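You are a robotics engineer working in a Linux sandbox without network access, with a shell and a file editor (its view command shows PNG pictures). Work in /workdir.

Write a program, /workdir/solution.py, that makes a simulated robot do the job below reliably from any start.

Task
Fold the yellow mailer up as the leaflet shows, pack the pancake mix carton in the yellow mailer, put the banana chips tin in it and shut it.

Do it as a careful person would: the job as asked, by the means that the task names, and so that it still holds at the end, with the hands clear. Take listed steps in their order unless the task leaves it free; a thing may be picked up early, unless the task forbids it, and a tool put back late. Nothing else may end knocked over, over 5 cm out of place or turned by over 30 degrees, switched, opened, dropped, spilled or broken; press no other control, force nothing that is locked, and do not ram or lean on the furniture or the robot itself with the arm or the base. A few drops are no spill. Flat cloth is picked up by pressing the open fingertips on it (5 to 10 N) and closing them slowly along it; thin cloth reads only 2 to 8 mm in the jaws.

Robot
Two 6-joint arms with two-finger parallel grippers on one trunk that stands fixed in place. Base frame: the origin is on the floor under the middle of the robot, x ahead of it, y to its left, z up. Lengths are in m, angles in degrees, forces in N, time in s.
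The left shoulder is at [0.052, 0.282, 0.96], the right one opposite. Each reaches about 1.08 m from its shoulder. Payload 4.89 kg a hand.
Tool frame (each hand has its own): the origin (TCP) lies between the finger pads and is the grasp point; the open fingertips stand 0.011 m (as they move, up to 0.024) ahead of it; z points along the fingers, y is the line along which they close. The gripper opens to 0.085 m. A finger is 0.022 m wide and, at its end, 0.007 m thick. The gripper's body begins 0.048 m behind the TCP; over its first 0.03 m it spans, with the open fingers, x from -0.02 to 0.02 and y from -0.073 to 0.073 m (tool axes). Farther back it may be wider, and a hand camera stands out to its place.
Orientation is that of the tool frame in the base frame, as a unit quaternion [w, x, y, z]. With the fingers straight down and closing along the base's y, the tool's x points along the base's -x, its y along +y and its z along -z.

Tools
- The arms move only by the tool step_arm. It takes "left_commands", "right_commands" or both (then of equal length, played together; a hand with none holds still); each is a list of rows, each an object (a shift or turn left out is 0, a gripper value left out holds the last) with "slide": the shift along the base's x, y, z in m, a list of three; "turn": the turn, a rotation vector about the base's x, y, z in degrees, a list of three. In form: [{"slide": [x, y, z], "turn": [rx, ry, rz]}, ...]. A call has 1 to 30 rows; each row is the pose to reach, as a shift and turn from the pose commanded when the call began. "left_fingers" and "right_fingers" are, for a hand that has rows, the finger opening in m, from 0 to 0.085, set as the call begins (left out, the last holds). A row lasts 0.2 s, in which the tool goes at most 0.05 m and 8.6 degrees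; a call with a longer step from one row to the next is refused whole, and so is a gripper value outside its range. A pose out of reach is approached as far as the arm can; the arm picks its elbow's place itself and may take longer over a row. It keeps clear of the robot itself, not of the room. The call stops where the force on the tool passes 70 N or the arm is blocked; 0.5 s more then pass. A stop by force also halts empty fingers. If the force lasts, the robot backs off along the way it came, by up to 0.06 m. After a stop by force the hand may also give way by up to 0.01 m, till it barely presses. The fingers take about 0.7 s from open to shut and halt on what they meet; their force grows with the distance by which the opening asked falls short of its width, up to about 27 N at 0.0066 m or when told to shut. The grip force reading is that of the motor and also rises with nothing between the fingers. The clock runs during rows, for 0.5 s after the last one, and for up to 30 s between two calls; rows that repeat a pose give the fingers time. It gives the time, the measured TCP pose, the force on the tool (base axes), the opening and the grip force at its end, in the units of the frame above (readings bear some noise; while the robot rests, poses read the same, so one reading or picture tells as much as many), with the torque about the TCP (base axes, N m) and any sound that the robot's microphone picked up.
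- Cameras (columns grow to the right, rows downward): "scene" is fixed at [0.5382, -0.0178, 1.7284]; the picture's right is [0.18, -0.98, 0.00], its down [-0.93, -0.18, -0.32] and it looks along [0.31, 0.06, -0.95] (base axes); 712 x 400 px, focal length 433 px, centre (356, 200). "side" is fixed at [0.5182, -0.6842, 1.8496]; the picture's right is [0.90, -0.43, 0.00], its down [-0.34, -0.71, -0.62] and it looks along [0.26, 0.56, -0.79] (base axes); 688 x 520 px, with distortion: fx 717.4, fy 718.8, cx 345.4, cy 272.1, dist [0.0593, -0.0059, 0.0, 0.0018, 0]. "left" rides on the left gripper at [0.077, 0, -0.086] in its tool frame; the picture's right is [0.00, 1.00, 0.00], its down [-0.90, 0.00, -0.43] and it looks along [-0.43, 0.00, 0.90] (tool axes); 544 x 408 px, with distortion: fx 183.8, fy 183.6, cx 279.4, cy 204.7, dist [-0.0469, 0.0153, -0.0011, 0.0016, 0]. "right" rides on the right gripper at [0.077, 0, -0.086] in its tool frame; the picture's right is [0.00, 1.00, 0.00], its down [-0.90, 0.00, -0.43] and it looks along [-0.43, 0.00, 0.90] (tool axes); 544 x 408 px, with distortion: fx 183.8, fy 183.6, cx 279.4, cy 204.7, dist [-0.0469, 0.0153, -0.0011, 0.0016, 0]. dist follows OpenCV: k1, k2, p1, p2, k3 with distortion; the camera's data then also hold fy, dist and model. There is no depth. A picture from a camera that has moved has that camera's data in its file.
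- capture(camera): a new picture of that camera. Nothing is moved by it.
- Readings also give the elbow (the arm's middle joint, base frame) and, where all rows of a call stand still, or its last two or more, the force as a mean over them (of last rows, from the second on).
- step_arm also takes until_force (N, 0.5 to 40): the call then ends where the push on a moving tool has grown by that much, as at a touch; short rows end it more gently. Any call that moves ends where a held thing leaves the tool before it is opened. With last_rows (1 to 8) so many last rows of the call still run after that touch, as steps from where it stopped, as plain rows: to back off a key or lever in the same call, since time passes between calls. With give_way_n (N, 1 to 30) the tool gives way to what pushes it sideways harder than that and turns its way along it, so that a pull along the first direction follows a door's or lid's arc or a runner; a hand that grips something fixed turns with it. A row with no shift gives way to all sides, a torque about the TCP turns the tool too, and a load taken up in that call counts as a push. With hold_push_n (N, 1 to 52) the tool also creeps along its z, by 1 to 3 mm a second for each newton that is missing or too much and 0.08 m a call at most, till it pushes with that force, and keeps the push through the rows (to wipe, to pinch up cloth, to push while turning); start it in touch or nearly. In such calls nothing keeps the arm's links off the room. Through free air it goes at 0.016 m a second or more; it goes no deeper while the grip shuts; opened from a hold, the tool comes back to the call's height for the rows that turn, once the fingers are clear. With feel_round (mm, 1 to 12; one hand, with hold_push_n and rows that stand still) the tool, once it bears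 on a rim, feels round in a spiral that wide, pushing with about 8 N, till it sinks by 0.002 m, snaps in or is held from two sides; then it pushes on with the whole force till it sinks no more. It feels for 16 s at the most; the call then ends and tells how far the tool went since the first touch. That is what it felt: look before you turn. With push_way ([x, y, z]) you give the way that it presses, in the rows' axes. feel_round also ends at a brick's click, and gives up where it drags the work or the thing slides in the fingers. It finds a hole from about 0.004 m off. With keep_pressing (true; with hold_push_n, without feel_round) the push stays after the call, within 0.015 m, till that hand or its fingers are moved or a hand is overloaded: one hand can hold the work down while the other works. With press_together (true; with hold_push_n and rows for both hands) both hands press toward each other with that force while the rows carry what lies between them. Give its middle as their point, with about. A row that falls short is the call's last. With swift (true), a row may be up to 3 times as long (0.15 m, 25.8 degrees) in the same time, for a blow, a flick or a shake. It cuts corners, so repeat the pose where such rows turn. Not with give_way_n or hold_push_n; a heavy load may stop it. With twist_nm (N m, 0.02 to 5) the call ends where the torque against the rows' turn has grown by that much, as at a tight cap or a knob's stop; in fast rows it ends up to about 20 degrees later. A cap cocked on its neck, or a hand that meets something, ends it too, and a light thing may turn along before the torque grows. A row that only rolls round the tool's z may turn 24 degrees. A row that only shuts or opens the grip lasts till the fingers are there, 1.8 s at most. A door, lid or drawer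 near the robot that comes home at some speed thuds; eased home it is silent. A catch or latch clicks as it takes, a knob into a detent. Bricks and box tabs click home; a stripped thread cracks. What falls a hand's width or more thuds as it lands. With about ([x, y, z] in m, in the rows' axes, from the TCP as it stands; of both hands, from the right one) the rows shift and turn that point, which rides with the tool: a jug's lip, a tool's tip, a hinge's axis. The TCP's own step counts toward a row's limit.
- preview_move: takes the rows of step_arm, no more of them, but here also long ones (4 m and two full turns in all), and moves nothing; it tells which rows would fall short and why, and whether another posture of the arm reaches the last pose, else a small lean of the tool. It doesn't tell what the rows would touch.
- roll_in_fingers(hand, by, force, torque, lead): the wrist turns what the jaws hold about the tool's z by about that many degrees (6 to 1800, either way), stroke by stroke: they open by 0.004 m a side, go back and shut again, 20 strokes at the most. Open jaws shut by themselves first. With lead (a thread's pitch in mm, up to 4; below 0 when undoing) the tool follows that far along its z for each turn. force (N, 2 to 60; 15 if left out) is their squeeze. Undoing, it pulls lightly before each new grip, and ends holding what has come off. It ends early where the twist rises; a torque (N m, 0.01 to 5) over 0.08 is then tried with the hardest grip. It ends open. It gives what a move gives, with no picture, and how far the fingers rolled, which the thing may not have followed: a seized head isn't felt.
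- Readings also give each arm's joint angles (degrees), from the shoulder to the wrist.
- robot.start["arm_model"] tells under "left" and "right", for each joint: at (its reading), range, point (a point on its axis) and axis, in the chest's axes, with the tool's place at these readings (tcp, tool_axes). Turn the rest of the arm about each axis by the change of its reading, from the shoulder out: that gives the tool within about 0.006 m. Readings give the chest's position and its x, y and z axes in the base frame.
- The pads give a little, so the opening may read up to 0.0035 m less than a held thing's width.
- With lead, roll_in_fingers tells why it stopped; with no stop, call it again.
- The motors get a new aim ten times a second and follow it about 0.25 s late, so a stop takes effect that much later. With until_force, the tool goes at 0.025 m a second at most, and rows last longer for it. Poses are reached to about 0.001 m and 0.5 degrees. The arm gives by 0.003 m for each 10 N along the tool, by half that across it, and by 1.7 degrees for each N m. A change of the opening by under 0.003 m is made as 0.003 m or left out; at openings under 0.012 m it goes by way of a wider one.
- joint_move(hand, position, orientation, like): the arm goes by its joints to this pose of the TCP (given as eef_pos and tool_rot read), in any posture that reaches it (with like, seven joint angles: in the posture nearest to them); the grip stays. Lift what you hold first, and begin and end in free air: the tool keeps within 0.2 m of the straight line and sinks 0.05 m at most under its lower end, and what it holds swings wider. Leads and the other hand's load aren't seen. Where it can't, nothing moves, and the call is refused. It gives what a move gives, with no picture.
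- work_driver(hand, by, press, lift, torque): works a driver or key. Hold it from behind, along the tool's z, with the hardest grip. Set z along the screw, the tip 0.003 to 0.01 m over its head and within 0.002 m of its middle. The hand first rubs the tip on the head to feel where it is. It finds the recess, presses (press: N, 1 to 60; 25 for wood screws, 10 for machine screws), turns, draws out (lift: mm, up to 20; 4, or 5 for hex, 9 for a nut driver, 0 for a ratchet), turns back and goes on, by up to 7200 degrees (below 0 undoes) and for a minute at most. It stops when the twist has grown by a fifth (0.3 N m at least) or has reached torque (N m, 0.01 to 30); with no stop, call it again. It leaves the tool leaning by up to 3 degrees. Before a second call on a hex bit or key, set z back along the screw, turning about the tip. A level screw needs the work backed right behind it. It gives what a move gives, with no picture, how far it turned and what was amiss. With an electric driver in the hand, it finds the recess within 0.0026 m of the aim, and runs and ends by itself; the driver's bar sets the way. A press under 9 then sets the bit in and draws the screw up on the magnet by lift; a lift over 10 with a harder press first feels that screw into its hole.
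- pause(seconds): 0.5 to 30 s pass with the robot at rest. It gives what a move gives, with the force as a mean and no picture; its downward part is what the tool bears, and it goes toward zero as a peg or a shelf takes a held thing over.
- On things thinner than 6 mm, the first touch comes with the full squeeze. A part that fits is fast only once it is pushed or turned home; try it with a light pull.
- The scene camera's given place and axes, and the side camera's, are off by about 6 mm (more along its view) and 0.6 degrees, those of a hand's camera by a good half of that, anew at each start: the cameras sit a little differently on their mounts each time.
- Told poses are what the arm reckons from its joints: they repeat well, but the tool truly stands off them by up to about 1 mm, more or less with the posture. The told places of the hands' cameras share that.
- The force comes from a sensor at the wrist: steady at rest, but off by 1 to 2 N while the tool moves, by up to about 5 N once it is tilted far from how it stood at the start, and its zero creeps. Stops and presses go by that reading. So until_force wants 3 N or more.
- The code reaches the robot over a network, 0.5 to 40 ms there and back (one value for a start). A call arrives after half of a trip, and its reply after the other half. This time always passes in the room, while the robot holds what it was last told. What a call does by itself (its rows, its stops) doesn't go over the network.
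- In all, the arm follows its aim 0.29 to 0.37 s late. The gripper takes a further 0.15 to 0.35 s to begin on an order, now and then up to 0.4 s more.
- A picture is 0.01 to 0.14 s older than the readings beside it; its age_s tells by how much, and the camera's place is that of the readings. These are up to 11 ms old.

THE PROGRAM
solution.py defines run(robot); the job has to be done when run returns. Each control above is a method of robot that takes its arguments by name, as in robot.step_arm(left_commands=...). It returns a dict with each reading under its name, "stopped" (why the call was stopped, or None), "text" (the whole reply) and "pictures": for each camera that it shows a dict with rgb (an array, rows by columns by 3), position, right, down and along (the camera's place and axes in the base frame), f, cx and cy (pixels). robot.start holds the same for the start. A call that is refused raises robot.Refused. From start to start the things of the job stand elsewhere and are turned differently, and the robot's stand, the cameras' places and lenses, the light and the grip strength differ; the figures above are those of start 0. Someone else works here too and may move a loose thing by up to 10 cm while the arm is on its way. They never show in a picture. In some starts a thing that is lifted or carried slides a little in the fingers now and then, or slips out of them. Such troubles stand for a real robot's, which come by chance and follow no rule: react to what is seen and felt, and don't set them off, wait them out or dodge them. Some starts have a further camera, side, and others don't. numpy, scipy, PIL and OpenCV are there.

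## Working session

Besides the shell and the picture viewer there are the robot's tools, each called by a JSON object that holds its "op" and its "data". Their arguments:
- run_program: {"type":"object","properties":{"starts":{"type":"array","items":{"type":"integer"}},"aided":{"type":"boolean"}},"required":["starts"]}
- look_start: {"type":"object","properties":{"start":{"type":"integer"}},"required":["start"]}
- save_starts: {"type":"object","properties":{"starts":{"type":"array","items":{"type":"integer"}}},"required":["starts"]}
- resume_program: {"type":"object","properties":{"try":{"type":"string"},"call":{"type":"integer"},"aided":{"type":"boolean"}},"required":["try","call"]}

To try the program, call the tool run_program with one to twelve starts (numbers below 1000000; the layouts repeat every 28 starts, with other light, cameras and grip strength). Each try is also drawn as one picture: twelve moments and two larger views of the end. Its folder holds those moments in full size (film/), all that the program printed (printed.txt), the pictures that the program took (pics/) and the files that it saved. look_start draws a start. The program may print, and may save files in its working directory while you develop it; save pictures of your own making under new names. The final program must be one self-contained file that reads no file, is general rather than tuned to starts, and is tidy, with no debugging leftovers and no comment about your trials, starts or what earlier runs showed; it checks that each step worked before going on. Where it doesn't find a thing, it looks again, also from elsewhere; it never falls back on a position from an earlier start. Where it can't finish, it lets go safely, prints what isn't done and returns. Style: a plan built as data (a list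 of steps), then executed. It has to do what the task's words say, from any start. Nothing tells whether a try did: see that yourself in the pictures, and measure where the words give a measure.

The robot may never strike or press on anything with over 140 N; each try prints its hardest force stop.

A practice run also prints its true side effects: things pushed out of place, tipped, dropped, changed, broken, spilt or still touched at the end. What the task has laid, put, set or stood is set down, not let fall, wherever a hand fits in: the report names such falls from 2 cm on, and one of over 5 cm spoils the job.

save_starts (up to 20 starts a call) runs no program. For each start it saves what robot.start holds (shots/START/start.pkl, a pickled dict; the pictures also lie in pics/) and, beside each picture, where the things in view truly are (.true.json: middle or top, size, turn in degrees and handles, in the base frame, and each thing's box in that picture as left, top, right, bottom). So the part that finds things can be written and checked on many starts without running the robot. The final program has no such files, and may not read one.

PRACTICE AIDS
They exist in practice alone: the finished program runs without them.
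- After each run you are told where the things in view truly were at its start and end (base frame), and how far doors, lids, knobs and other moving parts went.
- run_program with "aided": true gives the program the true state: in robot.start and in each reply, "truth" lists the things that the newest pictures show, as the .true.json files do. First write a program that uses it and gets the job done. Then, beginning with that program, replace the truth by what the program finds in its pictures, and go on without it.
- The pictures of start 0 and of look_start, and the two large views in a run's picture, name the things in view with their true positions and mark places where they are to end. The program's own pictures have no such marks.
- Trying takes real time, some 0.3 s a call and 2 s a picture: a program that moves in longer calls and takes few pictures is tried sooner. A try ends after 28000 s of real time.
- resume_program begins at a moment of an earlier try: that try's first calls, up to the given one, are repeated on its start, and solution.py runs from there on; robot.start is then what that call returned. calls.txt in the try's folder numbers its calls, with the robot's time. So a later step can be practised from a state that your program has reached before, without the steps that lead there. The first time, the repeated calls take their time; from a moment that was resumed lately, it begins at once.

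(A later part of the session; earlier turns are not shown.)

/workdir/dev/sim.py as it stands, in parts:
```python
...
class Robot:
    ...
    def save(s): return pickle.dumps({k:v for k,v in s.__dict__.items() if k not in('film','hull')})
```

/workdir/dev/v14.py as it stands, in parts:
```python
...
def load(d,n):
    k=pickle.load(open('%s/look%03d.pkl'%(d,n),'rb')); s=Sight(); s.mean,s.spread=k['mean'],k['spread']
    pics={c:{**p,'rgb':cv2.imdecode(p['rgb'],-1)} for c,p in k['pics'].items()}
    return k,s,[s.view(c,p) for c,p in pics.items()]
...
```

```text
truly, parts that move: yellow mailer left inner wall turns from 90 (shut) to 0 (open) degrees: 0 at the start, 0 to 104.2 on the way, 92.8 at the end; yellow mailer left wall top turns from 90 (shut) to 0 (open) degrees: 0 at the start, 0 to 99.6 on the way, 86.5 at the end; yellow mailer left back ear turns from 90 (shut) to 0 (open) degrees: 0 at the start, -48.6 to 151.8 on the way, 89.5 at the end; yellow mailer left lid wing turns from 90 (shut) to 0 (open) degrees: 0 at the start, 0 to 160.4 on the way, 95 at the end; yellow mailer front wall turns from 90 (shut) to 0 (open) degrees: 0 at the start, -2.9 to 158.6 on the way, 89.5 at the end; yellow mailer left outer wall turns from 90 (shut) to 0 (open) degrees: -0 at the start, -0 to 90.4 on the way, 89.6 at the end; yellow mailer left front ear turns from 90 (shut) to 0 (open) degrees: -0 at the start, -70.1 to 150.4 on the way, 89.5 at the end; yellow mailer right front ear turns from 90 (shut) to 0 (open) degrees: -0 at the start, -70.1 to 150.8 on the way, 89.5 at the end
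The mailer is folded, packed and shut.

start 2026: the program ran to its end; ended at 526 s after 433 calls; force stops 0; side effects: none; picture: runs/042_start2026/film.png
truly, at the start (base frame, m): yellow mailer middle [0.791, 0.12, 0.741], turned -69.0 degrees; pancake mix carton middle [0.878, 0.431, 0.75], turned 153.0 degrees; yellow mailer inside top [0.794, 0.122, 0.743], turned -69.0 degrees; banana chips tin middle [0.821, -0.242, 0.749], turned -97.0 degrees; yellow mailer left inner wall middle [0.724, 0.297, 0.741], turned to 0.0 degrees (shut 90.0, open 0.0); yellow mailer left wall top middle [0.736, 0.265, 0.741], turned to 0.0 degrees (shut 90.0, open 0.0); yellow mailer left outer wall middle [0.748, 0.233, 0.741], turned to -0.0 degrees (shut 90.0, open 0.0); yellow mailer left front ear middle [0.674, 0.192, 0.741], turned to -0.0 degrees (shut 90.0, open 0.0); yellow mailer left back ear middle [0.831, 0.252, 0.741], turned to 0.0 degrees (shut 90.0, open 0.0); yellow mailer front wall middle [0.711, 0.09, 0.741], turned to 0.0 degrees (shut 90.0, open 0.0); yellow mailer left lid wing middle [0.914, 0.274, 0.741], turned to 0.0 degrees (shut 90.0, open 0.0); yellow mailer back wall middle [0.871, 0.151, 0.741], turned to -0.0 degrees (shut 90.0, open 0.0)
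truly, at the end (base frame, m): yellow mailer right wall top middle [0.717, -0.044, 0.804], turned to 92.3 degrees (shut 90.0, open 0.0); yellow mailer right outer wall middle [0.716, -0.047, 0.773], turned to 89.6 degrees (shut 90.0, open 0.0); yellow mailer right lid wing middle [0.718, -0.034, 0.779], turned to 94.7 degrees (shut 90.0, open 0.0); yellow mailer left wall top middle [0.72, 0.126, 0.805], turned to 89.3 degrees (shut 90.0, open 0.0); yellow mailer left outer wall middle [0.72, 0.13, 0.773], turned to 89.6 degrees (shut 90.0, open 0.0); yellow mailer left lid wing middle [0.721, 0.116, 0.779], turned to 96.2 degrees (shut 90.0, open 0.0); yellow mailer left inner wall middle [0.72, 0.122, 0.774], turned to 90.1 degrees (shut 90.0, open 0.0); yellow mailer lid middle [0.719, 0.041, 0.802], turned to 91.5 degrees (shut 90.0, open 0.0); yellow mailer front wall middle [0.664, 0.042, 0.773], turned to 89.4 degrees (shut 90.0, open 0.0); yellow mailer back wall middle [0.772, 0.04, 0.773], turned to 91.0 degrees (shut 90.0, open 0.0)
truly, parts that move: yellow mailer left inner wall turns from 90 (shut) to 0 (open) degrees: 0 at the start, 0 to 100.4 on the way, 90.1 at the end; yellow mailer left wall top turns from 90 (shut) to 0 (open) degrees: 0 at the start, 0 to 99.5 on the way, 89.3 at the end; yellow mailer left outer wall turns from 90 (shut) to 0 (open) degrees: -0 at the start, -0 to 90.4 on the way, 89.6 at the end; yellow mailer left front ear turns from 90 (shut) to 0 (open) degrees: -0 at the start, -69.1 to 151.4 on the way, 89.5 at the end; yellow mailer left back ear turns from 90 (shut) to 0 (open) degrees: 0 at the start, -51.5 to 153.5 on the way, 89.5 at the end; yellow mailer front wall turns from 90 (shut) to 0 (open) degrees: 0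 at the start, -2.9 to 158.3 on the way, 89.4 at the end; yellow mailer left lid wing turns from 90 (shut) to 0 (open) degrees: 0 at the start, 0 to 162.4 on the way, 96.2 at the end; yellow mailer back wall turns from 90 (shut) to 0 (open) degrees: -0 at the start, -0.3 to 152.9 on the way, 91 at the end
The mailer is folded, packed and shut.

start 2027: the program ran to its end; ended at 524 s after 449 calls; force stops 0; side effects: none; picture: runs/042_start2027/film.png
truly, at the start (base frame, m): yellow mailer middle [0.783, -0.091, 0.741], turned -103.0 degrees; pancake mix carton middle [0.84, 0.314, 0.75], turned -125.0 degrees; yellow mailer inside top [0.787, -0.092, 0.743], turned -103.0 degrees; banana chips tin middle [0.849, -0.325, 0.749], turned -98.0 degrees; yellow mailer right front ear middle [0.676, -0.178, 0.741], turned to -0.0 degrees (shut 90.0, open 0.0); yellow mailer left front ear middle [0.726, 0.034, 0.741], turned to -0.0 degrees (shut 90.0, open 0.0); yellow mailer right inner wall middle [0.74, -0.275, 0.741], turned to 0.0 degrees (shut 90.0, open 0.0); yellow mailer right wall top middle [0.747, -0.242, 0.741], turned to 0.0 degrees (shut 90.0, open 0.0); yellow mailer right outer wall middle [0.756, -0.208, 0.741], turned to -0.0 degrees (shut 90.0, open 0.0); yellow mailer front wall middle [0.7, -0.072, 0.741], turned to 0.0 degrees (shut 90.0, open 0.0); yellow mailer left inner wall middle [0.827, 0.093, 0.741], turned to 0.0 degrees (shut 90.0, open 0.0); yellow mailer left wall top middle [0.819, 0.059, 0.741], turned to 0.0 degrees (shut 90.0, open 0.0); yellow mailer left outer wall middle [0.811, 0.025, 0.741], turned to -0.0 degrees (shut 90.0, open 0.0)
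truly, at the end (base frame, m): yellow mailer right wall top middle [0.713, -0.047, 0.804], turned to 93.1 degrees (shut 90.0, open 0.0); yellow mailer right outer wall middle [0.713, -0.05, 0.773], turned to 89.6 degrees (shut 90.0, open 0.0); yellow mailer right inner wall middle [0.713, -0.043, 0.773], turned to 86.2 degrees (shut 90.0, open 0.0); yellow mailer right lid wing middle [0.715, -0.037, 0.779], turned to 94.9 degrees (shut 90.0, open 0.0); yellow mailer left wall top middle [0.716, 0.123, 0.805], turned to 88.4 degrees (shut 90.0, open 0.0); yellow mailer left outer wall middle [0.716, 0.127, 0.773], turned to 89.6 degrees (shut 90.0, open 0.0); yellow mailer left lid wing middle [0.717, 0.112, 0.779], turned to 97.3 degrees (shut 90.0, open 0.0); yellow mailer left inner wall middle [0.716, 0.12, 0.774], turned to 91.0 degrees (shut 90.0, open 0.0); yellow mailer lid middle [0.715, 0.038, 0.802], turned to 91.5 degrees (shut 90.0, open 0.0); yellow mailer front wall middle [0.66, 0.039, 0.773], turned to 89.4 degrees (shut 90.0, open 0.0); yellow mailer back wall middle [0.768, 0.037, 0.773], turned to 91.0 degrees (shut 90.0, open 0.0)
truly, parts that move: yellow mailer right front ear turns from 90 (shut) to 0 (open) degrees: -0 at the start, -70.4 to 149.4 on the way, 89.5 at the end; yellow mailer left front ear turns from 90 (shut) to 0 (open) degrees: -0 at the start, -70.4 to 149.7 on the way, 89.5 at the end; yellow mailer right inner wall turns from 90 (shut) to 0 (open) degrees: 0 at the start, 0 to 105.3 on the way, 86.2 at the end; yellow mailer right wall top turns from 90 (shut) to 0 (open) degrees: 0 at the start, -0.1 to 94.2 on the way, 93.1 at the end; yellow mailer right outer wall turns from 90 (shut) to 0 (open) degrees: -0 at the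 start, -0 to 90.4 on the way, 89.6 at the end; yellow mailer front wall turns from 90 (shut) to 0 (open) degrees: 0 at the start, -2.9 to 158.7 on the way, 89.4 at the end; yellow mailer left inner wall turns from 90 (shut) to 0 (open) degrees: 0 at the start, 0 to 101.7 on the way, 91 at the end; yellow mailer left wall top turns from 90 (shut) to 0 (open) degrees: 0 at the start, 0 to 99.5 on the way, 88.4 at the end
The mailer is folded, packed and shut.

start 2028: the program ran to its end; ended at 533 s after 464 calls; force stops 0; side effects: none; picture: runs/042_start2028/film.png
truly, at the start (base frame, m): yellow mailer middle [0.714, -0.095, 0.741], turned -101.0 degrees; pancake mix carton middle [0.812, 0.296, 0.75], turned 62.0 degrees; yellow mailer inside top [0.718, -0.096, 0.743], turned -101.0 degrees; banana chips tin middle [0.806, -0.305, 0.749], turned -83.0 degrees; yellow mailer right inner wall middle [0.678, -0.281, 0.741], turned to 0.0 degrees (shut 90.0, open 0.0); yellow mailer right front ear middle [0.611, -0.186, 0.741], turned to -0.0 degrees (shut 90.0, open 0.0); yellow mailer right wall top middle [0.684, -0.247, 0.741], turned to 0.0 degrees (shut 90.0, open 0.0); yellow mailer right outer wall middle [0.691, -0.213, 0.741], turned to -0.0 degrees (shut 90.0, open 0.0); yellow mailer right back ear middle [0.776, -0.218, 0.741], turned to 0.0 degrees (shut 90.0, open 0.0); yellow mailer front wall middle [0.631, -0.079, 0.741], turned to 0.0 degrees (shut 90.0, open 0.0); cutlery drawer middle [0.33, 0.788, 0.738], slid to 0.0 (shut 0.0, open 0.34)
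truly, at the end (base frame, m): yellow mailer right wall top middle [0.67, -0.045, 0.805], turned to 89.0 degrees (shut 90.0, open 0.0); yellow mailer right outer wall middle [0.67, -0.048, 0.773], turned to 89.6 degrees (shut 90.0, open 0.0); yellow mailer right inner wall middle [0.67, -0.041, 0.774], turned to 90.3 degrees (shut 90.0, open 0.0); yellow mailer right lid wing middle [0.671, -0.035, 0.779], turned to 94.5 degrees (shut 90.0, open 0.0); yellow mailer left wall top middle [0.673, 0.126, 0.804], turned to 90.6 degrees (shut 90.0, open 0.0); yellow mailer left outer wall middle [0.673, 0.129, 0.773], turned to 89.6 degrees (shut 90.0, open 0.0); yellow mailer left lid wing middle [0.674, 0.115, 0.779], turned to 97.1 degrees (shut 90.0, open 0.0); yellow mailer left inner wall middle [0.673, 0.122, 0.773], turned to 88.7 degrees (shut 90.0, open 0.0); yellow mailer lid middle [0.672, 0.041, 0.802], turned to 91.5 degrees (shut 90.0, open 0.0); yellow mailer front wall middle [0.617, 0.041, 0.773], turned to 89.4 degrees (shut 90.0, open 0.0); yellow mailer back wall middle [0.725, 0.04, 0.773], turned to 91.0 degrees (shut 90.0, open 0.0)
truly, parts that move: yellow mailer right inner wall turns from 90 (shut) to 0 (open) degrees: 0 at the start, 0 to 107 on the way, 90.3 at the end; yellow mailer right front ear turns from 90 (shut) to 0 (open) degrees: -0 at the start, -69.8 to 150.6 on the way, 89.8 at the end; yellow mailer right wall top turns from 90 (shut) to 0 (open) degrees: 0 at the start, -0.1 to 93.2 on the way, 89 at the end; yellow mailer right outer wall turns from 90 (shut) to 0 (open) degrees: -0 at the start, -0 to 90.4 on the way, 89.6 at the end; yellow mailer right back ear turns from 90 (shut) to 0 (open) degrees: 0 at the start,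 -49.8 to 148.7 on the way, 89.5 at the end; yellow mailer front wall turns from 90 (shut) to 0 (open) degrees: 0 at the start, -2.9 to 158.5 on the way, 89.4 at the end; cutlery drawer slides from 0 (shut) to 340 (open) mm: 0 at the start, 0 to 0 on the way, 0 at the end; yellow mailer left outer wall turns from 90 (shut) to 0 (open) degrees: -0 at the start, -0 to 90.4 on the way, 89.6 at the end
The mailer is folded, packed and shut.

start 2030: the program ran to its end; ended at 495 s after 424 calls; force stops 0; side effects: none; picture: runs/042_start2030/film.png
truly, at the start (base frame, m): yellow mailer middle [0.776, 0.013, 0.741], turned -116.0 degrees; pancake mix carton middle [0.826, 0.336, 0.75], turned 167.0 degrees; yellow mailer inside top [0.78, 0.011, 0.743], turned -116.0 degrees; banana chips tin middle [0.806, -0.268, 0.749], turned -89.0 degrees; yellow mailer right inner wall middle [0.692, -0.156, 0.741], turned to 0.0 degrees (shut 90.0, open 0.0); yellow mailer right wall top middle [0.707, -0.125, 0.741], turned to 0.0 degrees (shut 90.0, open 0.0); yellow mailer right outer wall middle [0.723, -0.094, 0.741], turned to -0.0 degrees (shut 90.0, open 0.0); yellow mailer right front ear middle [0.652, -0.047, 0.741], turned to -0.0 degrees (shut 90.0, open 0.0); yellow mailer right back ear middle [0.803, -0.122, 0.741], turned to 0.0 degrees (shut 90.0, open 0.0); yellow mailer left front ear middle [0.749, 0.148, 0.741], turned to -0.0 degrees (shut 90.0, open 0.0); yellow mailer right lid wing middle [0.884, -0.152, 0.741], turned to 0.0 degrees (shut 90.0, open 0.0); yellow mailer front wall middle [0.7, 0.051, 0.741], turned to 0.0 degrees (shut 90.0, open 0.0); yellow mailer left wall top middle [0.845, 0.152, 0.741], turned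 to 0.0 degrees (shut 90.0, open 0.0); yellow mailer back wall middle [0.853, -0.025, 0.741], turned to -0.0 degrees (shut 90.0, open 0.0); yellow mailer left inner wall middle [0.86, 0.183, 0.741], turned to 0.0 degrees (shut 90.0, open 0.0); yellow mailer left outer wall middle [0.829, 0.121, 0.741], turned to -0.0 degrees (shut 90.0, open 0.0)
truly, at the end (base frame, m): yellow mailer right wall top middle [0.67, -0.046, 0.804], turned to 93.6 degrees (shut 90.0, open 0.0); yellow mailer right outer wall middle [0.67, -0.05, 0.773], turned to 89.6 degrees (shut 90.0, open 0.0); yellow mailer right inner wall middle [0.671, -0.042, 0.773], turned to 85.8 degrees (shut 90.0, open 0.0); yellow mailer right lid wing middle [0.672, -0.036, 0.779], turned to 96.4 degrees (shut 90.0, open 0.0); yellow mailer left wall top middle [0.675, 0.124, 0.805], turned to 88.5 degrees (shut 90.0, open 0.0); yellow mailer left outer wall middle [0.675, 0.127, 0.773], turned to 89.6 degrees (shut 90.0, open 0.0); yellow mailer left lid wing middle [0.676, 0.114, 0.779], turned to 94.6 degrees (shut 90.0, open 0.0); yellow mailer left inner wall middle [0.675, 0.12, 0.774], turned to 90.8 degrees (shut 90.0, open 0.0); yellow mailer lid middle [0.673, 0.039, 0.802], turned to 91.5 degrees (shut 90.0, open 0.0); yellow mailer front wall middle [0.618, 0.04, 0.773], turned to 89.4 degrees (shut 90.0, open 0.0); yellow mailer tuck flap middle [0.621, 0.04, 0.772], turned to 88.1 degrees (shut 90.0, open 0.0); yellow mailer back wall middle [0.726, 0.038, 0.773], turned to 91.0 degrees (shut 90.0, open 0.0)
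truly, parts that move: yellow mailer right inner wall turns from 90 (shut) to 0 (open) degrees: 0 at the start, 0 to 108.5 on the way, 85.8 at the end; yellow mailer right wall top turns from 90 (shut) to 0 (open) degrees: 0 at the start, -0.1 to 94.8 on the way, 93.6 at the end; yellow mailer right outer wall turns from 90 (shut) to 0 (open) degrees: -0 at the start, -0 to 90.4 on the way, 89.6 at the end; yellow mailer right front ear turns from 90 (shut) to 0 (open) degrees: -0 at the start, -69.8 to 148.6 on the way, 89.5 at the end; yellow mailer right back ear turns from 90 (shut) to 0 (open) degrees: 0 at the start, -48.9 to 150.1 on the way, 89.5 at the end; yellow mailer left front ear turns from 90 (shut) to 0 (open) degrees: -0 at the start, -69.8 to 149.8 on the way, 89.5 at the end; yellow mailer right lid wing turns from 90 (shut) to 0 (open) degrees: 0 at the start, 0 to 162.6 on the way, 96.4 at the end; yellow mailer front wall turns from 90 (shut) to 0 (open) degrees: 0 at the start, -3.3 to 158.5 on the way, 89.4 at the end
The mailer is folded, packed and shut.

start 2034: the program ran to its end; ended at 550 s after 459 calls; force stops 0; side effects: none; picture: runs/042_start2034/film.png
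truly, at the start (base frame, m): yellow mailer middle [0.728, 0.077, 0.741], turned -123.0 degrees; pancake mix carton middle [0.812, 0.444, 0.75], turned 135.0 degrees; yellow mailer inside top [0.731, 0.075, 0.743], turned -123.0 degrees; banana chips tin middle [0.792, -0.204, 0.749], turned -103.0 degrees; yellow mailer left front ear middle [0.716, 0.214, 0.741], turned to -0.0 degrees (shut 90.0, open 0.0); yellow mailer front wall middle [0.656, 0.123, 0.741], turned to 0.0 degrees (shut 90.0, open 0.0); yellow mailer right front ear middle [0.598, 0.031, 0.741], turned to -0.0 degrees (shut 90.0, open 0.0); yellow mailer left outer wall middle [0.793, 0.178, 0.741], turned to -0.0 degrees (shut 90.0, open 0.0); yellow mailer left wall top middle [0.811, 0.207, 0.741], turned to 0.0 degrees (shut 90.0, open 0.0); yellow mailer left inner wall middle [0.83, 0.236, 0.741], turned to 0.0 degrees (shut 90.0, open 0.0)
truly, at the end (base frame, m): yellow mailer middle [0.667, 0.062, 0.741], turned -90.0 degrees; yellow mailer right wall top middle [0.667, -0.023, 0.805], turned to 88.5 degrees (shut 90.0, open 0.0); yellow mailer right outer wall middle [0.667, -0.027, 0.773], turned to 89.6 degrees (shut 90.0, open 0.0); yellow mailer right inner wall middle [0.667, -0.019, 0.774], turned to 90.8 degrees (shut 90.0, open 0.0); yellow mailer right lid wing middle [0.668, -0.013, 0.779], turned to 96.2 degrees (shut 90.0, open 0.0); yellow mailer left wall top middle [0.668, 0.147, 0.804], turned to 93.6 degrees (shut 90.0, open 0.0); yellow mailer left outer wall middle [0.668, 0.15, 0.773], turned to 89.6 degrees (shut 90.0, open 0.0); yellow mailer left lid wing middle [0.669, 0.136, 0.779], turned to 96.1 degrees (shut 90.0, open 0.0); yellow mailer left inner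 wall middle [0.668, 0.143, 0.773], turned to 85.8 degrees (shut 90.0, open 0.0); yellow mailer lid middle [0.668, 0.062, 0.802], turned to 91.5 degrees (shut 90.0, open 0.0); yellow mailer front wall middle [0.613, 0.062, 0.773], turned to 89.4 degrees (shut 90.0, open 0.0); yellow mailer tuck flap middle [0.616, 0.062, 0.772], turned to 88.1 degrees (shut 90.0, open 0.0); yellow mailer back wall middle [0.721, 0.062, 0.773], turned to 91.0 degrees (shut 90.0, open 0.0)
truly, parts that move: yellow mailer left front ear turns from 90 (shut) to 0 (open) degrees: -0 at the start, -69.3 to 152.1 on the way, 89.5 at the end; yellow mailer front wall turns from 90 (shut) to 0 (open) degrees: 0 at the start, -3.1 to 158.3 on the way, 89.4 at the end; yellow mailer right front ear turns from 90 (shut) to 0 (open) degrees: -0 at the start, -69.3 to 151 on the way, 90 at the end; yellow mailer left outer wall turns from 90 (shut) to 0 (open) degrees: -0 at the start, -0 to 90.4 on the way, 89.6 at the end; yellow mailer left wall top turns from 90 (shut) to 0 (open) degrees: 0 at the start, 0 to 99.6 on the way, 93.6 at the end; yellow mailer left inner wall turns from 90 (shut) to 0 (open) degrees: 0 at the start, 0 to 100.5 on the way, 85.8 at the end; yellow mailer right back ear turns from 90 (shut) to 0 (open) degrees: 0 at the start, -52.8 to 147.6 on the way, 89.5 at the end; yellow mailer right lid wing turns from 90 (shut) to 0 (open) degrees: 0 at the start, 0 to 162.4 on the way, 96.2 at the end
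The mailer is folded, packed and shut.

start 2036: the program ran to its end; ended at 512 s after 412 calls; force stops 0; side effects: none; picture: runs/042_start2036/film.png
truly, at the start (base frame, m): yellow mailer middle [0.753, -0.071, 0.741], turned -88.0 degrees; pancake mix carton middle [0.81, 0.355, 0.75], turned 113.0 degrees; yellow mailer inside top [0.757, -0.071, 0.743], turned -88.0 degrees; banana chips tin middle [0.873, -0.283, 0.749], turned -109.0 degrees; yellow mailer right inner wall middle [0.759, -0.26, 0.741], turned to 0.0 degrees (shut 90.0, open 0.0); yellow mailer right wall top middle [0.758, -0.226, 0.741], turned to 0.0 degrees (shut 90.0, open 0.0); yellow mailer right front ear middle [0.672, -0.182, 0.741], turned to -0.0 degrees (shut 90.0, open 0.0); yellow mailer left front ear middle [0.666, 0.035, 0.741], turned to -0.0 degrees (shut 90.0, open 0.0); yellow mailer right outer wall middle [0.757, -0.191, 0.741], turned to -0.0 degrees (shut 90.0, open 0.0); yellow mailer left inner wall middle [0.747, 0.118, 0.741], turned to 0.0 degrees (shut 90.0, open 0.0); yellow mailer left wall top middle [0.748, 0.084, 0.741], turned to 0.0 degrees (shut 90.0, open 0.0); yellow mailer left outer wall middle [0.749, 0.049, 0.741], turned to -0.0 degrees (shut 90.0, open 0.0); yellow mailer right back ear middle [0.841, -0.177, 0.741], turned to 0.0 degrees (shut 90.0, open 0.0); yellow mailer front wall middle [0.668, -0.074, 0.741], turned to -0.0 degrees (shut 90.0, open 0.0); yellow mailer left back ear middle [0.834, 0.041, 0.741], turned to 0.0 degrees (shut 90.0, open 0.0); yellow mailer right lid wing middle [0.926, -0.166, 0.741], turned to 0.0 degrees (shut 90.0, open 0.0)
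truly, at the end (base frame, m): yellow mailer right wall top middle [0.715, -0.045, 0.804], turned to 93.0 degrees (shut 90.0, open 0.0); yellow mailer right outer wall middle [0.715, -0.049, 0.773], turned to 89.6 degrees (shut 90.0, open 0.0); yellow mailer right inner wall middle [0.715, -0.042, 0.773], turned to 86.3 degrees (shut 90.0, open 0.0); yellow mailer right lid wing middle [0.716, -0.035, 0.779], turned to 95.8 degrees (shut 90.0, open 0.0); yellow mailer left wall top middle [0.714, 0.125, 0.805], turned to 87.3 degrees (shut 90.0, open 0.0); yellow mailer left outer wall middle [0.714, 0.128, 0.773], turned to 89.6 degrees (shut 90.0, open 0.0); yellow mailer left lid wing middle [0.715, 0.114, 0.779], turned to 97.8 degrees (shut 90.0, open 0.0); yellow mailer left inner wall middle [0.714, 0.121, 0.774], turned to 92.1 degrees (shut 90.0, open 0.0); yellow mailer lid middle [0.715, 0.04, 0.802], turned to 91.3 degrees (shut 90.0, open 0.0); yellow mailer front wall middle [0.66, 0.039, 0.773], turned to 89.3 degrees (shut 90.0, open 0.0); yellow mailer back wall middle [0.768, 0.04, 0.773], turned to 91.1 degrees (shut 90.0, open 0.0)
truly, parts that move: yellow mailer right inner wall turns from 90 (shut) to 0 (open) degrees: 0 at the start, 0 to 107.8 on the way, 86.3 at the end; yellow mailer right wall top turns from 90 (shut) to 0 (open) degrees: 0 at the start, -0.1 to 95.7 on the way, 93 at the end; yellow mailer right front ear turns from 90 (shut) to 0 (open) degrees: -0 at the start, -68.8 to 150.3 on the way, 89.7 at the end; yellow mailer left front ear turns from 90 (shut) to 0 (open) degrees: -0 at the start, -68.8 to 150.4 on the way, 89.5 at the end; yellow mailer right outer wall turns from 90 (shut) to 0 (open) degrees: -0 at the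 start, -0 to 90.4 on the way, 89.6 at the end; yellow mailer left inner wall turns from 90 (shut) to 0 (open) degrees: 0 at the start, 0 to 102.8 on the way, 92.1 at the end; yellow mailer left wall top turns from 90 (shut) to 0 (open) degrees: 0 at the start, 0 to 99.5 on the way, 87.3 at the end; yellow mailer left outer wall turns from 90 (shut) to 0 (open) degrees: -0 at the start, -0 to 90.4 on the way, 89.6 at the end
The mailer is folded, packed and shut.

start 2037: the program ran to its end; ended at 504 s after 428 calls; force stops 0; side effects: none; picture: runs/042_start2037/film.png
truly, at the start (base frame, m): yellow mailer middle [0.769, 0.044, 0.741], turned -100.0 degrees; pancake mix carton middle [0.814, 0.344, 0.75], turned -87.0 degrees; yellow mailer inside top [0.773, 0.043, 0.743], turned -100.0 degrees; banana chips tin middle [0.783, -0.281, 0.749], turned -62.0 degrees; yellow mailer right inner wall middle [0.737, -0.143, 0.741], turned to 0.0 degrees (shut 90.0, open 0.0); yellow mailer left inner wall middle [0.801, 0.23, 0.741], turned to 0.0 degrees (shut 90.0, open 0.0); yellow mailer right front ear middle [0.668, -0.049, 0.741], turned to -0.0 degrees (shut 90.0, open 0.0); yellow mailer left front ear middle [0.705, 0.165, 0.741], turned to -0.0 degrees (shut 90.0, open 0.0); yellow mailer right wall top middle [0.743, -0.109, 0.741], turned to 0.0 degrees (shut 90.0, open 0.0); yellow mailer left wall top middle [0.795, 0.196, 0.741], turned to 0.0 degrees (shut 90.0, open 0.0); yellow mailer right outer wall middle [0.749, -0.075, 0.741], turned to -0.0 degrees (shut 90.0, open 0.0); yellow mailer left outer wall middle [0.789, 0.162, 0.741], turned to -0.0 degrees (shut 90.0, open 0.0); yellow mailer right back ear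 middle [0.834, -0.078, 0.741], turned to 0.0 degrees (shut 90.0, open 0.0); yellow mailer front wall middle [0.685, 0.058, 0.741], turned to 0.0 degrees (shut 90.0, open 0.0); yellow mailer left back ear middle [0.87, 0.136, 0.741], turned to 0.0 degrees (shut 90.0, open 0.0); yellow mailer back wall middle [0.853, 0.029, 0.741], turned to -0.0 degrees (shut 90.0, open 0.0)
truly, at the end (base frame, m): yellow mailer right wall top middle [0.666, -0.046, 0.804], turned to 92.7 degrees (shut 90.0, open 0.0); yellow mailer right outer wall middle [0.666, -0.05, 0.773], turned to 89.6 degrees (shut 90.0, open 0.0); yellow mailer right lid wing middle [0.668, -0.036, 0.779], turned to 95.3 degrees (shut 90.0, open 0.0); yellow mailer left wall top middle [0.673, 0.124, 0.804], turned to 91.7 degrees (shut 90.0, open 0.0); yellow mailer left outer wall middle [0.673, 0.127, 0.773], turned to 89.6 degrees (shut 90.0, open 0.0); yellow mailer left lid wing middle [0.674, 0.113, 0.779], turned to 97.1 degrees (shut 90.0, open 0.0); yellow mailer left inner wall middle [0.673, 0.12, 0.773], turned to 87.6 degrees (shut 90.0, open 0.0); yellow mailer lid middle [0.67, 0.039, 0.802], turned to 91.5 degrees (shut 90.0, open 0.0); yellow mailer front wall middle [0.615, 0.041, 0.773], turned to 89.4 degrees (shut 90.0, open 0.0); yellow mailer back wall middle [0.723, 0.037, 0.773], turned to 91.0 degrees (shut 90.0, open 0.0)
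truly, parts that move: yellow mailer right inner wall turns from 90 (shut) to 0 (open) degrees: 0 at the start, 0 to 106.2 on the way, 86.7 at the end; yellow mailer left inner wall turns from 90 (shut) to 0 (open) degrees: 0 at the start, 0 to 105.2 on the way, 87.6 at the end; yellow mailer right front ear turns from 90 (shut) to 0 (open) degrees: -0 at the start, -70.8 to 148.6 on the way, 89.5 at the end; yellow mailer left front ear turns from 90 (shut) to 0 (open) degrees: -0 at the start, -70.8 to 149.6 on the way, 89.5 at the end; yellow mailer right wall top turns from 90 (shut) to 0 (open) degrees: 0 at the start, -0.1 to 93.8 on the way, 92.7 at the end; yellow mailer left wall top turns from 90 (shut) to 0 (open) degrees: 0 at the start, 0 to 99.5 on the way, 91.7 at the end; yellow mailer right outer wall turns from 90 (shut) to 0 (open) degrees: -0 at the start, -0 to 90.4 on the way, 89.6 at the end; yellow mailer left outer wall turns from 90 (shut) to 0 (open) degrees: -0 at the start, -0 to 90.4 on the way, 89.6 at the end
The mailer is folded, packed and shut.

start 2039: the program ran to its end; ended at 494 s after 427 calls; force stops 0; side effects: none; picture: runs/042_start2039/film.png
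truly, at the start (base frame, m): yellow mailer middle [0.748, 0.026, 0.741], turned -97.0 degrees; pancake mix carton middle [0.797, 0.432, 0.75], turned -96.0 degrees; yellow mailer inside top [0.752, 0.025, 0.743], turned -97.0 degrees; banana chips tin middle [0.832, -0.208, 0.749], turned -81.0 degrees; yellow mailer left front ear middle [0.679, 0.145, 0.741], turned to -0.0 degrees (shut 90.0, open 0.0); yellow mailer right inner wall middle [0.724, -0.162, 0.741], turned to 0.0 degrees (shut 90.0, open 0.0); yellow mailer right wall top middle [0.728, -0.128, 0.741], turned to 0.0 degrees (shut 90.0, open 0.0); yellow mailer right front ear middle [0.651, -0.071, 0.741], turned to -0.0 degrees (shut 90.0, open 0.0); yellow mailer left inner wall middle [0.773, 0.213, 0.741], turned to 0.0 degrees (shut 90.0, open 0.0); yellow mailer left wall top middle [0.768, 0.18, 0.741], turned to 0.0 degrees (shut 90.0, open 0.0); yellow mailer right outer wall middle [0.733, -0.093, 0.741], turned to -0.0 degrees (shut 90.0, open 0.0); yellow mailer left outer wall middle [0.764, 0.145, 0.741], turned to -0.0 degrees (shut 90.0, open 0.0); yellow mailer front wall middle [0.664, 0.037, 0.741], turned to 0.0 degrees (shut 90.0, open 0.0); yellow mailer right back ear middle [0.817, -0.093, 0.741], turned to 0.0 degrees (shut 90.0, open 0.0); yellow mailer left back ear middle [0.846, 0.123, 0.741], turned to 0.0 degrees (shut 90.0, open 0.0); yellow mailer right lid wing middle [0.903, -0.095, 0.741], turned to 0.0 degrees (shut 90.0, open 0.0)
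truly, at the end (base frame, m): yellow mailer middle [0.671, 0.06, 0.741], turned -91.0 degrees; yellow mailer right wall top middle [0.669, -0.026, 0.804], turned to 91.9 degrees (shut 90.0, open 0.0); yellow mailer right outer wall middle [0.669, -0.029, 0.773], turned to 89.6 degrees (shut 90.0, open 0.0); yellow mailer right lid wing middle [0.671, -0.015, 0.779], turned to 95.7 degrees (shut 90.0, open 0.0); yellow mailer left wall top middle [0.673, 0.145, 0.805], turned to 88.3 degrees (shut 90.0, open 0.0); yellow mailer left outer wall middle [0.673, 0.148, 0.773], turned to 89.6 degrees (shut 90.0, open 0.0); yellow mailer left lid wing middle [0.674, 0.134, 0.779], turned to 95.8 degrees (shut 90.0, open 0.0); yellow mailer left inner wall middle [0.673, 0.141, 0.774], turned to 91.1 degrees (shut 90.0, open 0.0); yellow mailer lid middle [0.672, 0.06, 0.802], turned to 91.5 degrees (shut 90.0, open 0.0); yellow mailer front wall middle [0.617, 0.061, 0.773], turned to 89.4 degrees (shut 90.0, open 0.0); yellow mailer tuck flap middle [0.62, 0.061, 0.772], turned to 88.1 degrees (shut 90.0, open 0.0); yellow mailer back wall middle [0.725, 0.058, 0.773], turned to 91.0 degrees (shut 90.0, open 0.0)
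truly, parts that move: yellow mailer left front ear turns from 90 (shut) to 0 (open) degrees: -0 at the start, -69.7 to 148.8 on the way, 89.5 at the end; yellow mailer right inner wall turns from 90 (shut) to 0 (open) degrees: 0 at the start, 0 to 110.1 on the way, 87.4 at the end; yellow mailer right wall top turns from 90 (shut) to 0 (open) degrees: 0 at the start, -0.1 to 93.1 on the way, 91.9 at the end; yellow mailer right front ear turns from 90 (shut) to 0 (open) degrees: -0 at the start, -69.7 to 149.9 on the way, 89.5 at the end; yellow mailer left inner wall turns from 90 (shut) to 0 (open) degrees: 0 at the start, 0 to 104.1 on the way, 91.1 at the end; yellow mailer left wall top turns from 90 (shut) to 0 (open) degrees: 0 at the start, 0 to 99.5 on the way, 88.3 at the end; yellow mailer right outer wall turns from 90 (shut) to 0 (open) degrees: -0 at the start, -0 to 90.4 on the way, 89.6 at the end; yellow mailer left outer wall turns from 90 (shut) to 0 (open) degrees: -0 at the start, -0 to 90.4 on the way, 89.6 at the end
The mailer is folded, packed and shut.

start 2043: the program ran to its end; ended at 521 s after 453 calls; force stops 0; side effects: none; picture: runs/042_start2043/film.png
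truly, at the start (base frame, m): yellow mailer middle [0.705, 0.034, 0.741], turned -106.0 degrees; pancake mix carton middle [0.828, 0.385, 0.75], turned -129.0 degrees; yellow mailer inside top [0.709, 0.032, 0.743], turned -106.0 degrees; banana chips tin middle [0.797, -0.277, 0.749], turned -116.0 degrees; yellow mailer right front ear middle [0.594, -0.048, 0.741], turned to -0.0 degrees (shut 90.0, open 0.0); yellow mailer right inner wall middle [0.652, -0.148, 0.741], turned to 0.0 degrees (shut 90.0, open 0.0); yellow mailer right wall top middle [0.662, -0.115, 0.741], turned to 0.0 degrees (shut 90.0, open 0.0); yellow mailer left inner wall middle [0.758, 0.215, 0.741], turned to 0.0 degrees (shut 90.0, open 0.0); yellow mailer right outer wall middle [0.672, -0.082, 0.741], turned to -0.0 degrees (shut 90.0, open 0.0); yellow mailer left wall top middle [0.748, 0.182, 0.741], turned to 0.0 degrees (shut 90.0, open 0.0); yellow mailer left front ear middle [0.654, 0.161, 0.741], turned to -0.0 degrees (shut 90.0, open 0.0); yellow mailer left outer wall middle [0.738, 0.149, 0.741], turned to -0.0 degrees (shut 90.0, open 0.0); yellow mailer front wall middle [0.623, 0.057, 0.741], turned to 0.0 degrees (shut 90.0, open 0.0); yellow mailer right back ear middle [0.756, -0.094, 0.741], turned to 0.0 degrees (shut 90.0, open 0.0); yellow mailer left back ear middle [0.816, 0.115, 0.741], turned to 0.0 degrees (shut 90.0, open 0.0); yellow mailer back wall middle [0.787, 0.01, 0.741], turned to -0.0 degrees (shut 90.0, open 0.0)
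truly, at the end (base frame, m): yellow mailer right wall top middle [0.669, -0.045, 0.804], turned to 93.3 degrees (shut 90.0, open 0.0); yellow mailer right outer wall middle [0.669, -0.048, 0.773], turned to 89.6 degrees (shut 90.0, open 0.0); yellow mailer right inner wall middle [0.669, -0.041, 0.773], turned to 86.0 degrees (shut 90.0, open 0.0); yellow mailer right lid wing middle [0.67, -0.035, 0.779], turned to 95.3 degrees (shut 90.0, open 0.0); yellow mailer left wall top middle [0.671, 0.126, 0.805], turned to 89.7 degrees (shut 90.0, open 0.0); yellow mailer left outer wall middle [0.671, 0.129, 0.773], turned to 89.6 degrees (shut 90.0, open 0.0); yellow mailer left lid wing middle [0.672, 0.115, 0.779], turned to 95.9 degrees (shut 90.0, open 0.0); yellow mailer left inner wall middle [0.671, 0.122, 0.774], turned to 89.6 degrees (shut 90.0, open 0.0); yellow mailer lid middle [0.671, 0.04, 0.802], turned to 91.5 degrees (shut 90.0, open 0.0); yellow mailer front wall middle [0.616, 0.041, 0.773], turned to 89.4 degrees (shut 90.0, open 0.0); yellow mailer back wall middle [0.723, 0.04, 0.773], turned to 91.0 degrees (shut 90.0, open 0.0)
truly, parts that move: yellow mailer right front ear turns from 90 (shut) to 0 (open) degrees: -0 at the start, -69.9 to 151.5 on the way, 89.5 at the end; yellow mailer right inner wall turns from 90 (shut) to 0 (open) degrees: 0 at the start, 0 to 105.1 on the way, 86 at the end; yellow mailer right wall top turns from 90 (shut) to 0 (open) degrees: 0 at the start, -0.1 to 94.4 on the way, 93.3 at the end; yellow mailer left inner wall turns from 90 (shut) to 0 (open) degrees: 0 at the start, 0 to 104.6 on the way, 89.6 at the end; yellow mailer right outer wall turns from 90 (shut) to 0 (open) degrees: -0 at the start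, -0 to 90.4 on the way, 89.6 at the end; yellow mailer left wall top turns from 90 (shut) to 0 (open) degrees: 0 at the start, 0 to 99.5 on the way, 89.7 at the end; yellow mailer left front ear turns from 90 (shut) to 0 (open) degrees: -0 at the start, -69.9 to 151.9 on the way, 89.5 at the end; yellow mailer left outer wall turns from 90 (shut) to 0 (open) degrees: -0 at the start, -0 to 90.4 on the way, 89.6 at the end
The mailer is folded, packed and shut.
```

```bash
cd /workdir; cat > dev/endcheck.py <<'E'
import glob,json,sys,numpy as np
from PIL import Image,ImageDraw
tiles=[]
for d in sorted(glob.glob('runs/%s_start*'%sys.argv[1])):
    J=lambda c:[(int(f.split('/')[-1].split('_')[0]),json.load(open(f))) for f in sorted(glob.glob(d+'/pics/*_%s.json'%c)) if 'true' not in f]
    picks={}
    for h in('left','right'):
        picks[h]=[(n,np.round(np.array(j['position'])+0.077*np.array([*j['along'][:2],0])/np.hypot(*j['along'][:2]),3)[:2].tolist()) for n,j in J(h) if abs(j['along'][2]+0.903)<0.012 and abs(j['right'][2])<0.02 and j['position'][2]<0.865]
    print(d.split('_')[-1],picks)
    # first look after the last pick of the tin at which the right hand has gone to its park
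    n0=picks['right'][-1][0]; S=J('scene'); later=[x for x in S if x[0]>n0]
    n,j=later[2]; L=[x for x in J('left') if x[0]>n][0]
    a=Image.open(d+'/pics/%03d_left.png'%L[0]).convert('RGB').crop((100,60,460,360)).resize((240,200))
    n,j=S[-1]; b=Image.open(d+'/pics/%03d_scene.png'%n).convert('RGB')
    import re
    p=np.array([0.69,0.06,0.8])-j['position']; u=j['cx']+j['f']*(p@j['right'])/(p@j['along']); v=j['cy']+j['f']*(p@j['down'])/(p@j['along']); k=j['f']/(p@j['along'])*0.2
    b=b.crop((int(u-k),int(v-k),int(u+k),int(v+k))).resize((200,200))
    t=Image.new('RGB',(440,200)); t.paste(a,(0,0)); t.paste(b,(240,0)); ImageDraw.Draw(t).text((4,4),d.split('start')[-1],fill='white'); tiles.append(t)
m=Image.new('RGB',(1320,800))
for i,t in enumerate(tiles): m.paste(t,(i%3*440,i//3*200))
m.save('dev/endcheck_%s.png'%sys.argv[1])
E
python dev/endcheck.py 042; cat runs/042_start*/printed.txt | sort | uniq -c; cmp solution.py runs/042_start2021/solution.py && echo same file
```

```text
start2021 {'left': [(332, [0.773, 0.428])], 'right': [(372, [0.767, -0.136])]}
start2024 {'left': [(309, [0.832, 0.476])], 'right': [(349, [0.819, -0.187])]}
start2025 {'left': [(309, [0.8, 0.381])], 'right': [(349, [0.774, -0.296])]}
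start2026 {'left': [(312, [0.878, 0.43])], 'right': [(352, [0.823, -0.243])]}
start2027 {'left': [(326, [0.892, 0.301])], 'right': [(366, [0.848, -0.326])]}
start2028 {'left': [(307, [0.813, 0.292])], 'right': [(347, [0.808, -0.306]), (380, [0.776, -0.273])]}
start2030 {'left': [(300, [0.828, 0.339])], 'right': [(340, [0.808, -0.266])]}
start2034 {'left': [(304, [0.812, 0.442])], 'right': [(344, [0.793, -0.205]), (377, [0.698, -0.162])]}
start2036 {'left': [(287, [0.812, 0.356])], 'right': [(327, [0.873, -0.283])]}
start2037 {'left': [(307, [0.815, 0.342])], 'right': [(347, [0.784, -0.279])]}
start2039 {'left': [(303, [0.799, 0.43])], 'right': [(343, [0.833, -0.206])]}
start2043 {'left': [(326, [0.779, 0.331])], 'right': [(371, [0.798, -0.277])]}
     12 The mailer is folded, packed and shut.
same file
```

View /workdir/dev/endcheck_042.png

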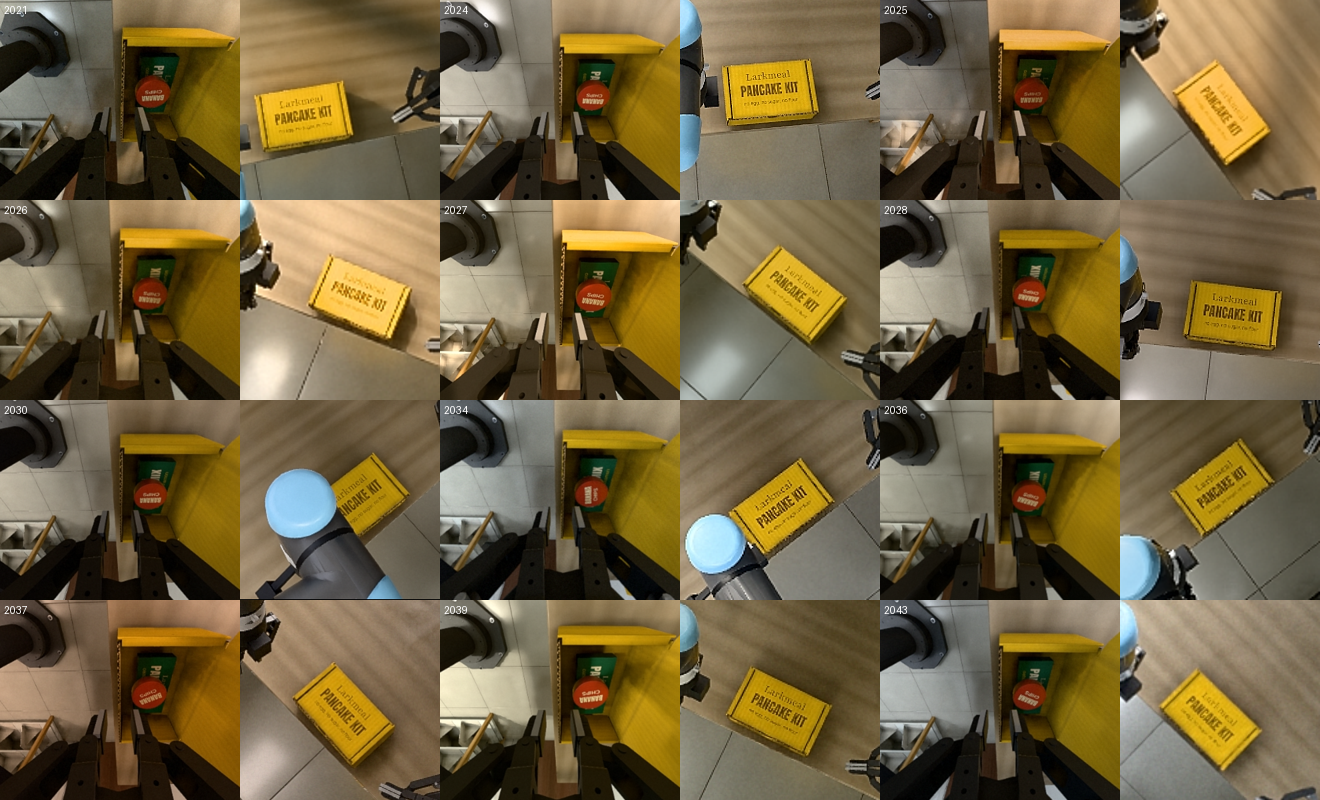

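```bash
cd /workdir; sed -n 334,352p runs/042_start2028/calls.txt | grep -v capture; echo; sed -n 331,349p runs/042_start2034/calls.txt | grep -v capture; python - <<'E'
from PIL import Image,ImageDraw
import glob
m=Image.new('RGB',(1088,544))
for r,(s,n0) in enumerate(((2028,347),(2034,344))):
    F=[f for f in sorted(glob.glob(f'runs/042_start{s}/pics/*_right.png')) if int(f.split('/')[-1][:3])>=n0][:3]
    for c,f in enumerate(F):
        t=Image.open(f).convert('RGB').resize((362,272)); ImageDraw.Draw(t).text((4,4),f[9:],fill='white'); m.paste(t,(c*362,r*272))
m.save('dev/slips.png')
E
```

```text
335 361.3 s step_arm
344 365.6 s step_arm
349 366.6 s step_arm

332 371.0 s step_arm
341 375.5 s step_arm
346 376.7 s step_arm
```

View /workdir/dev/slips.png

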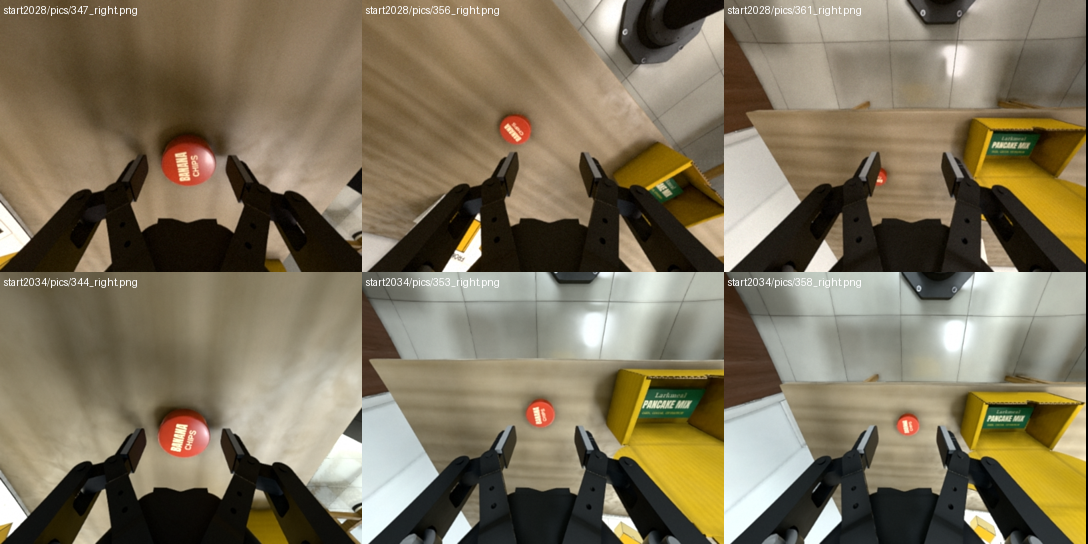

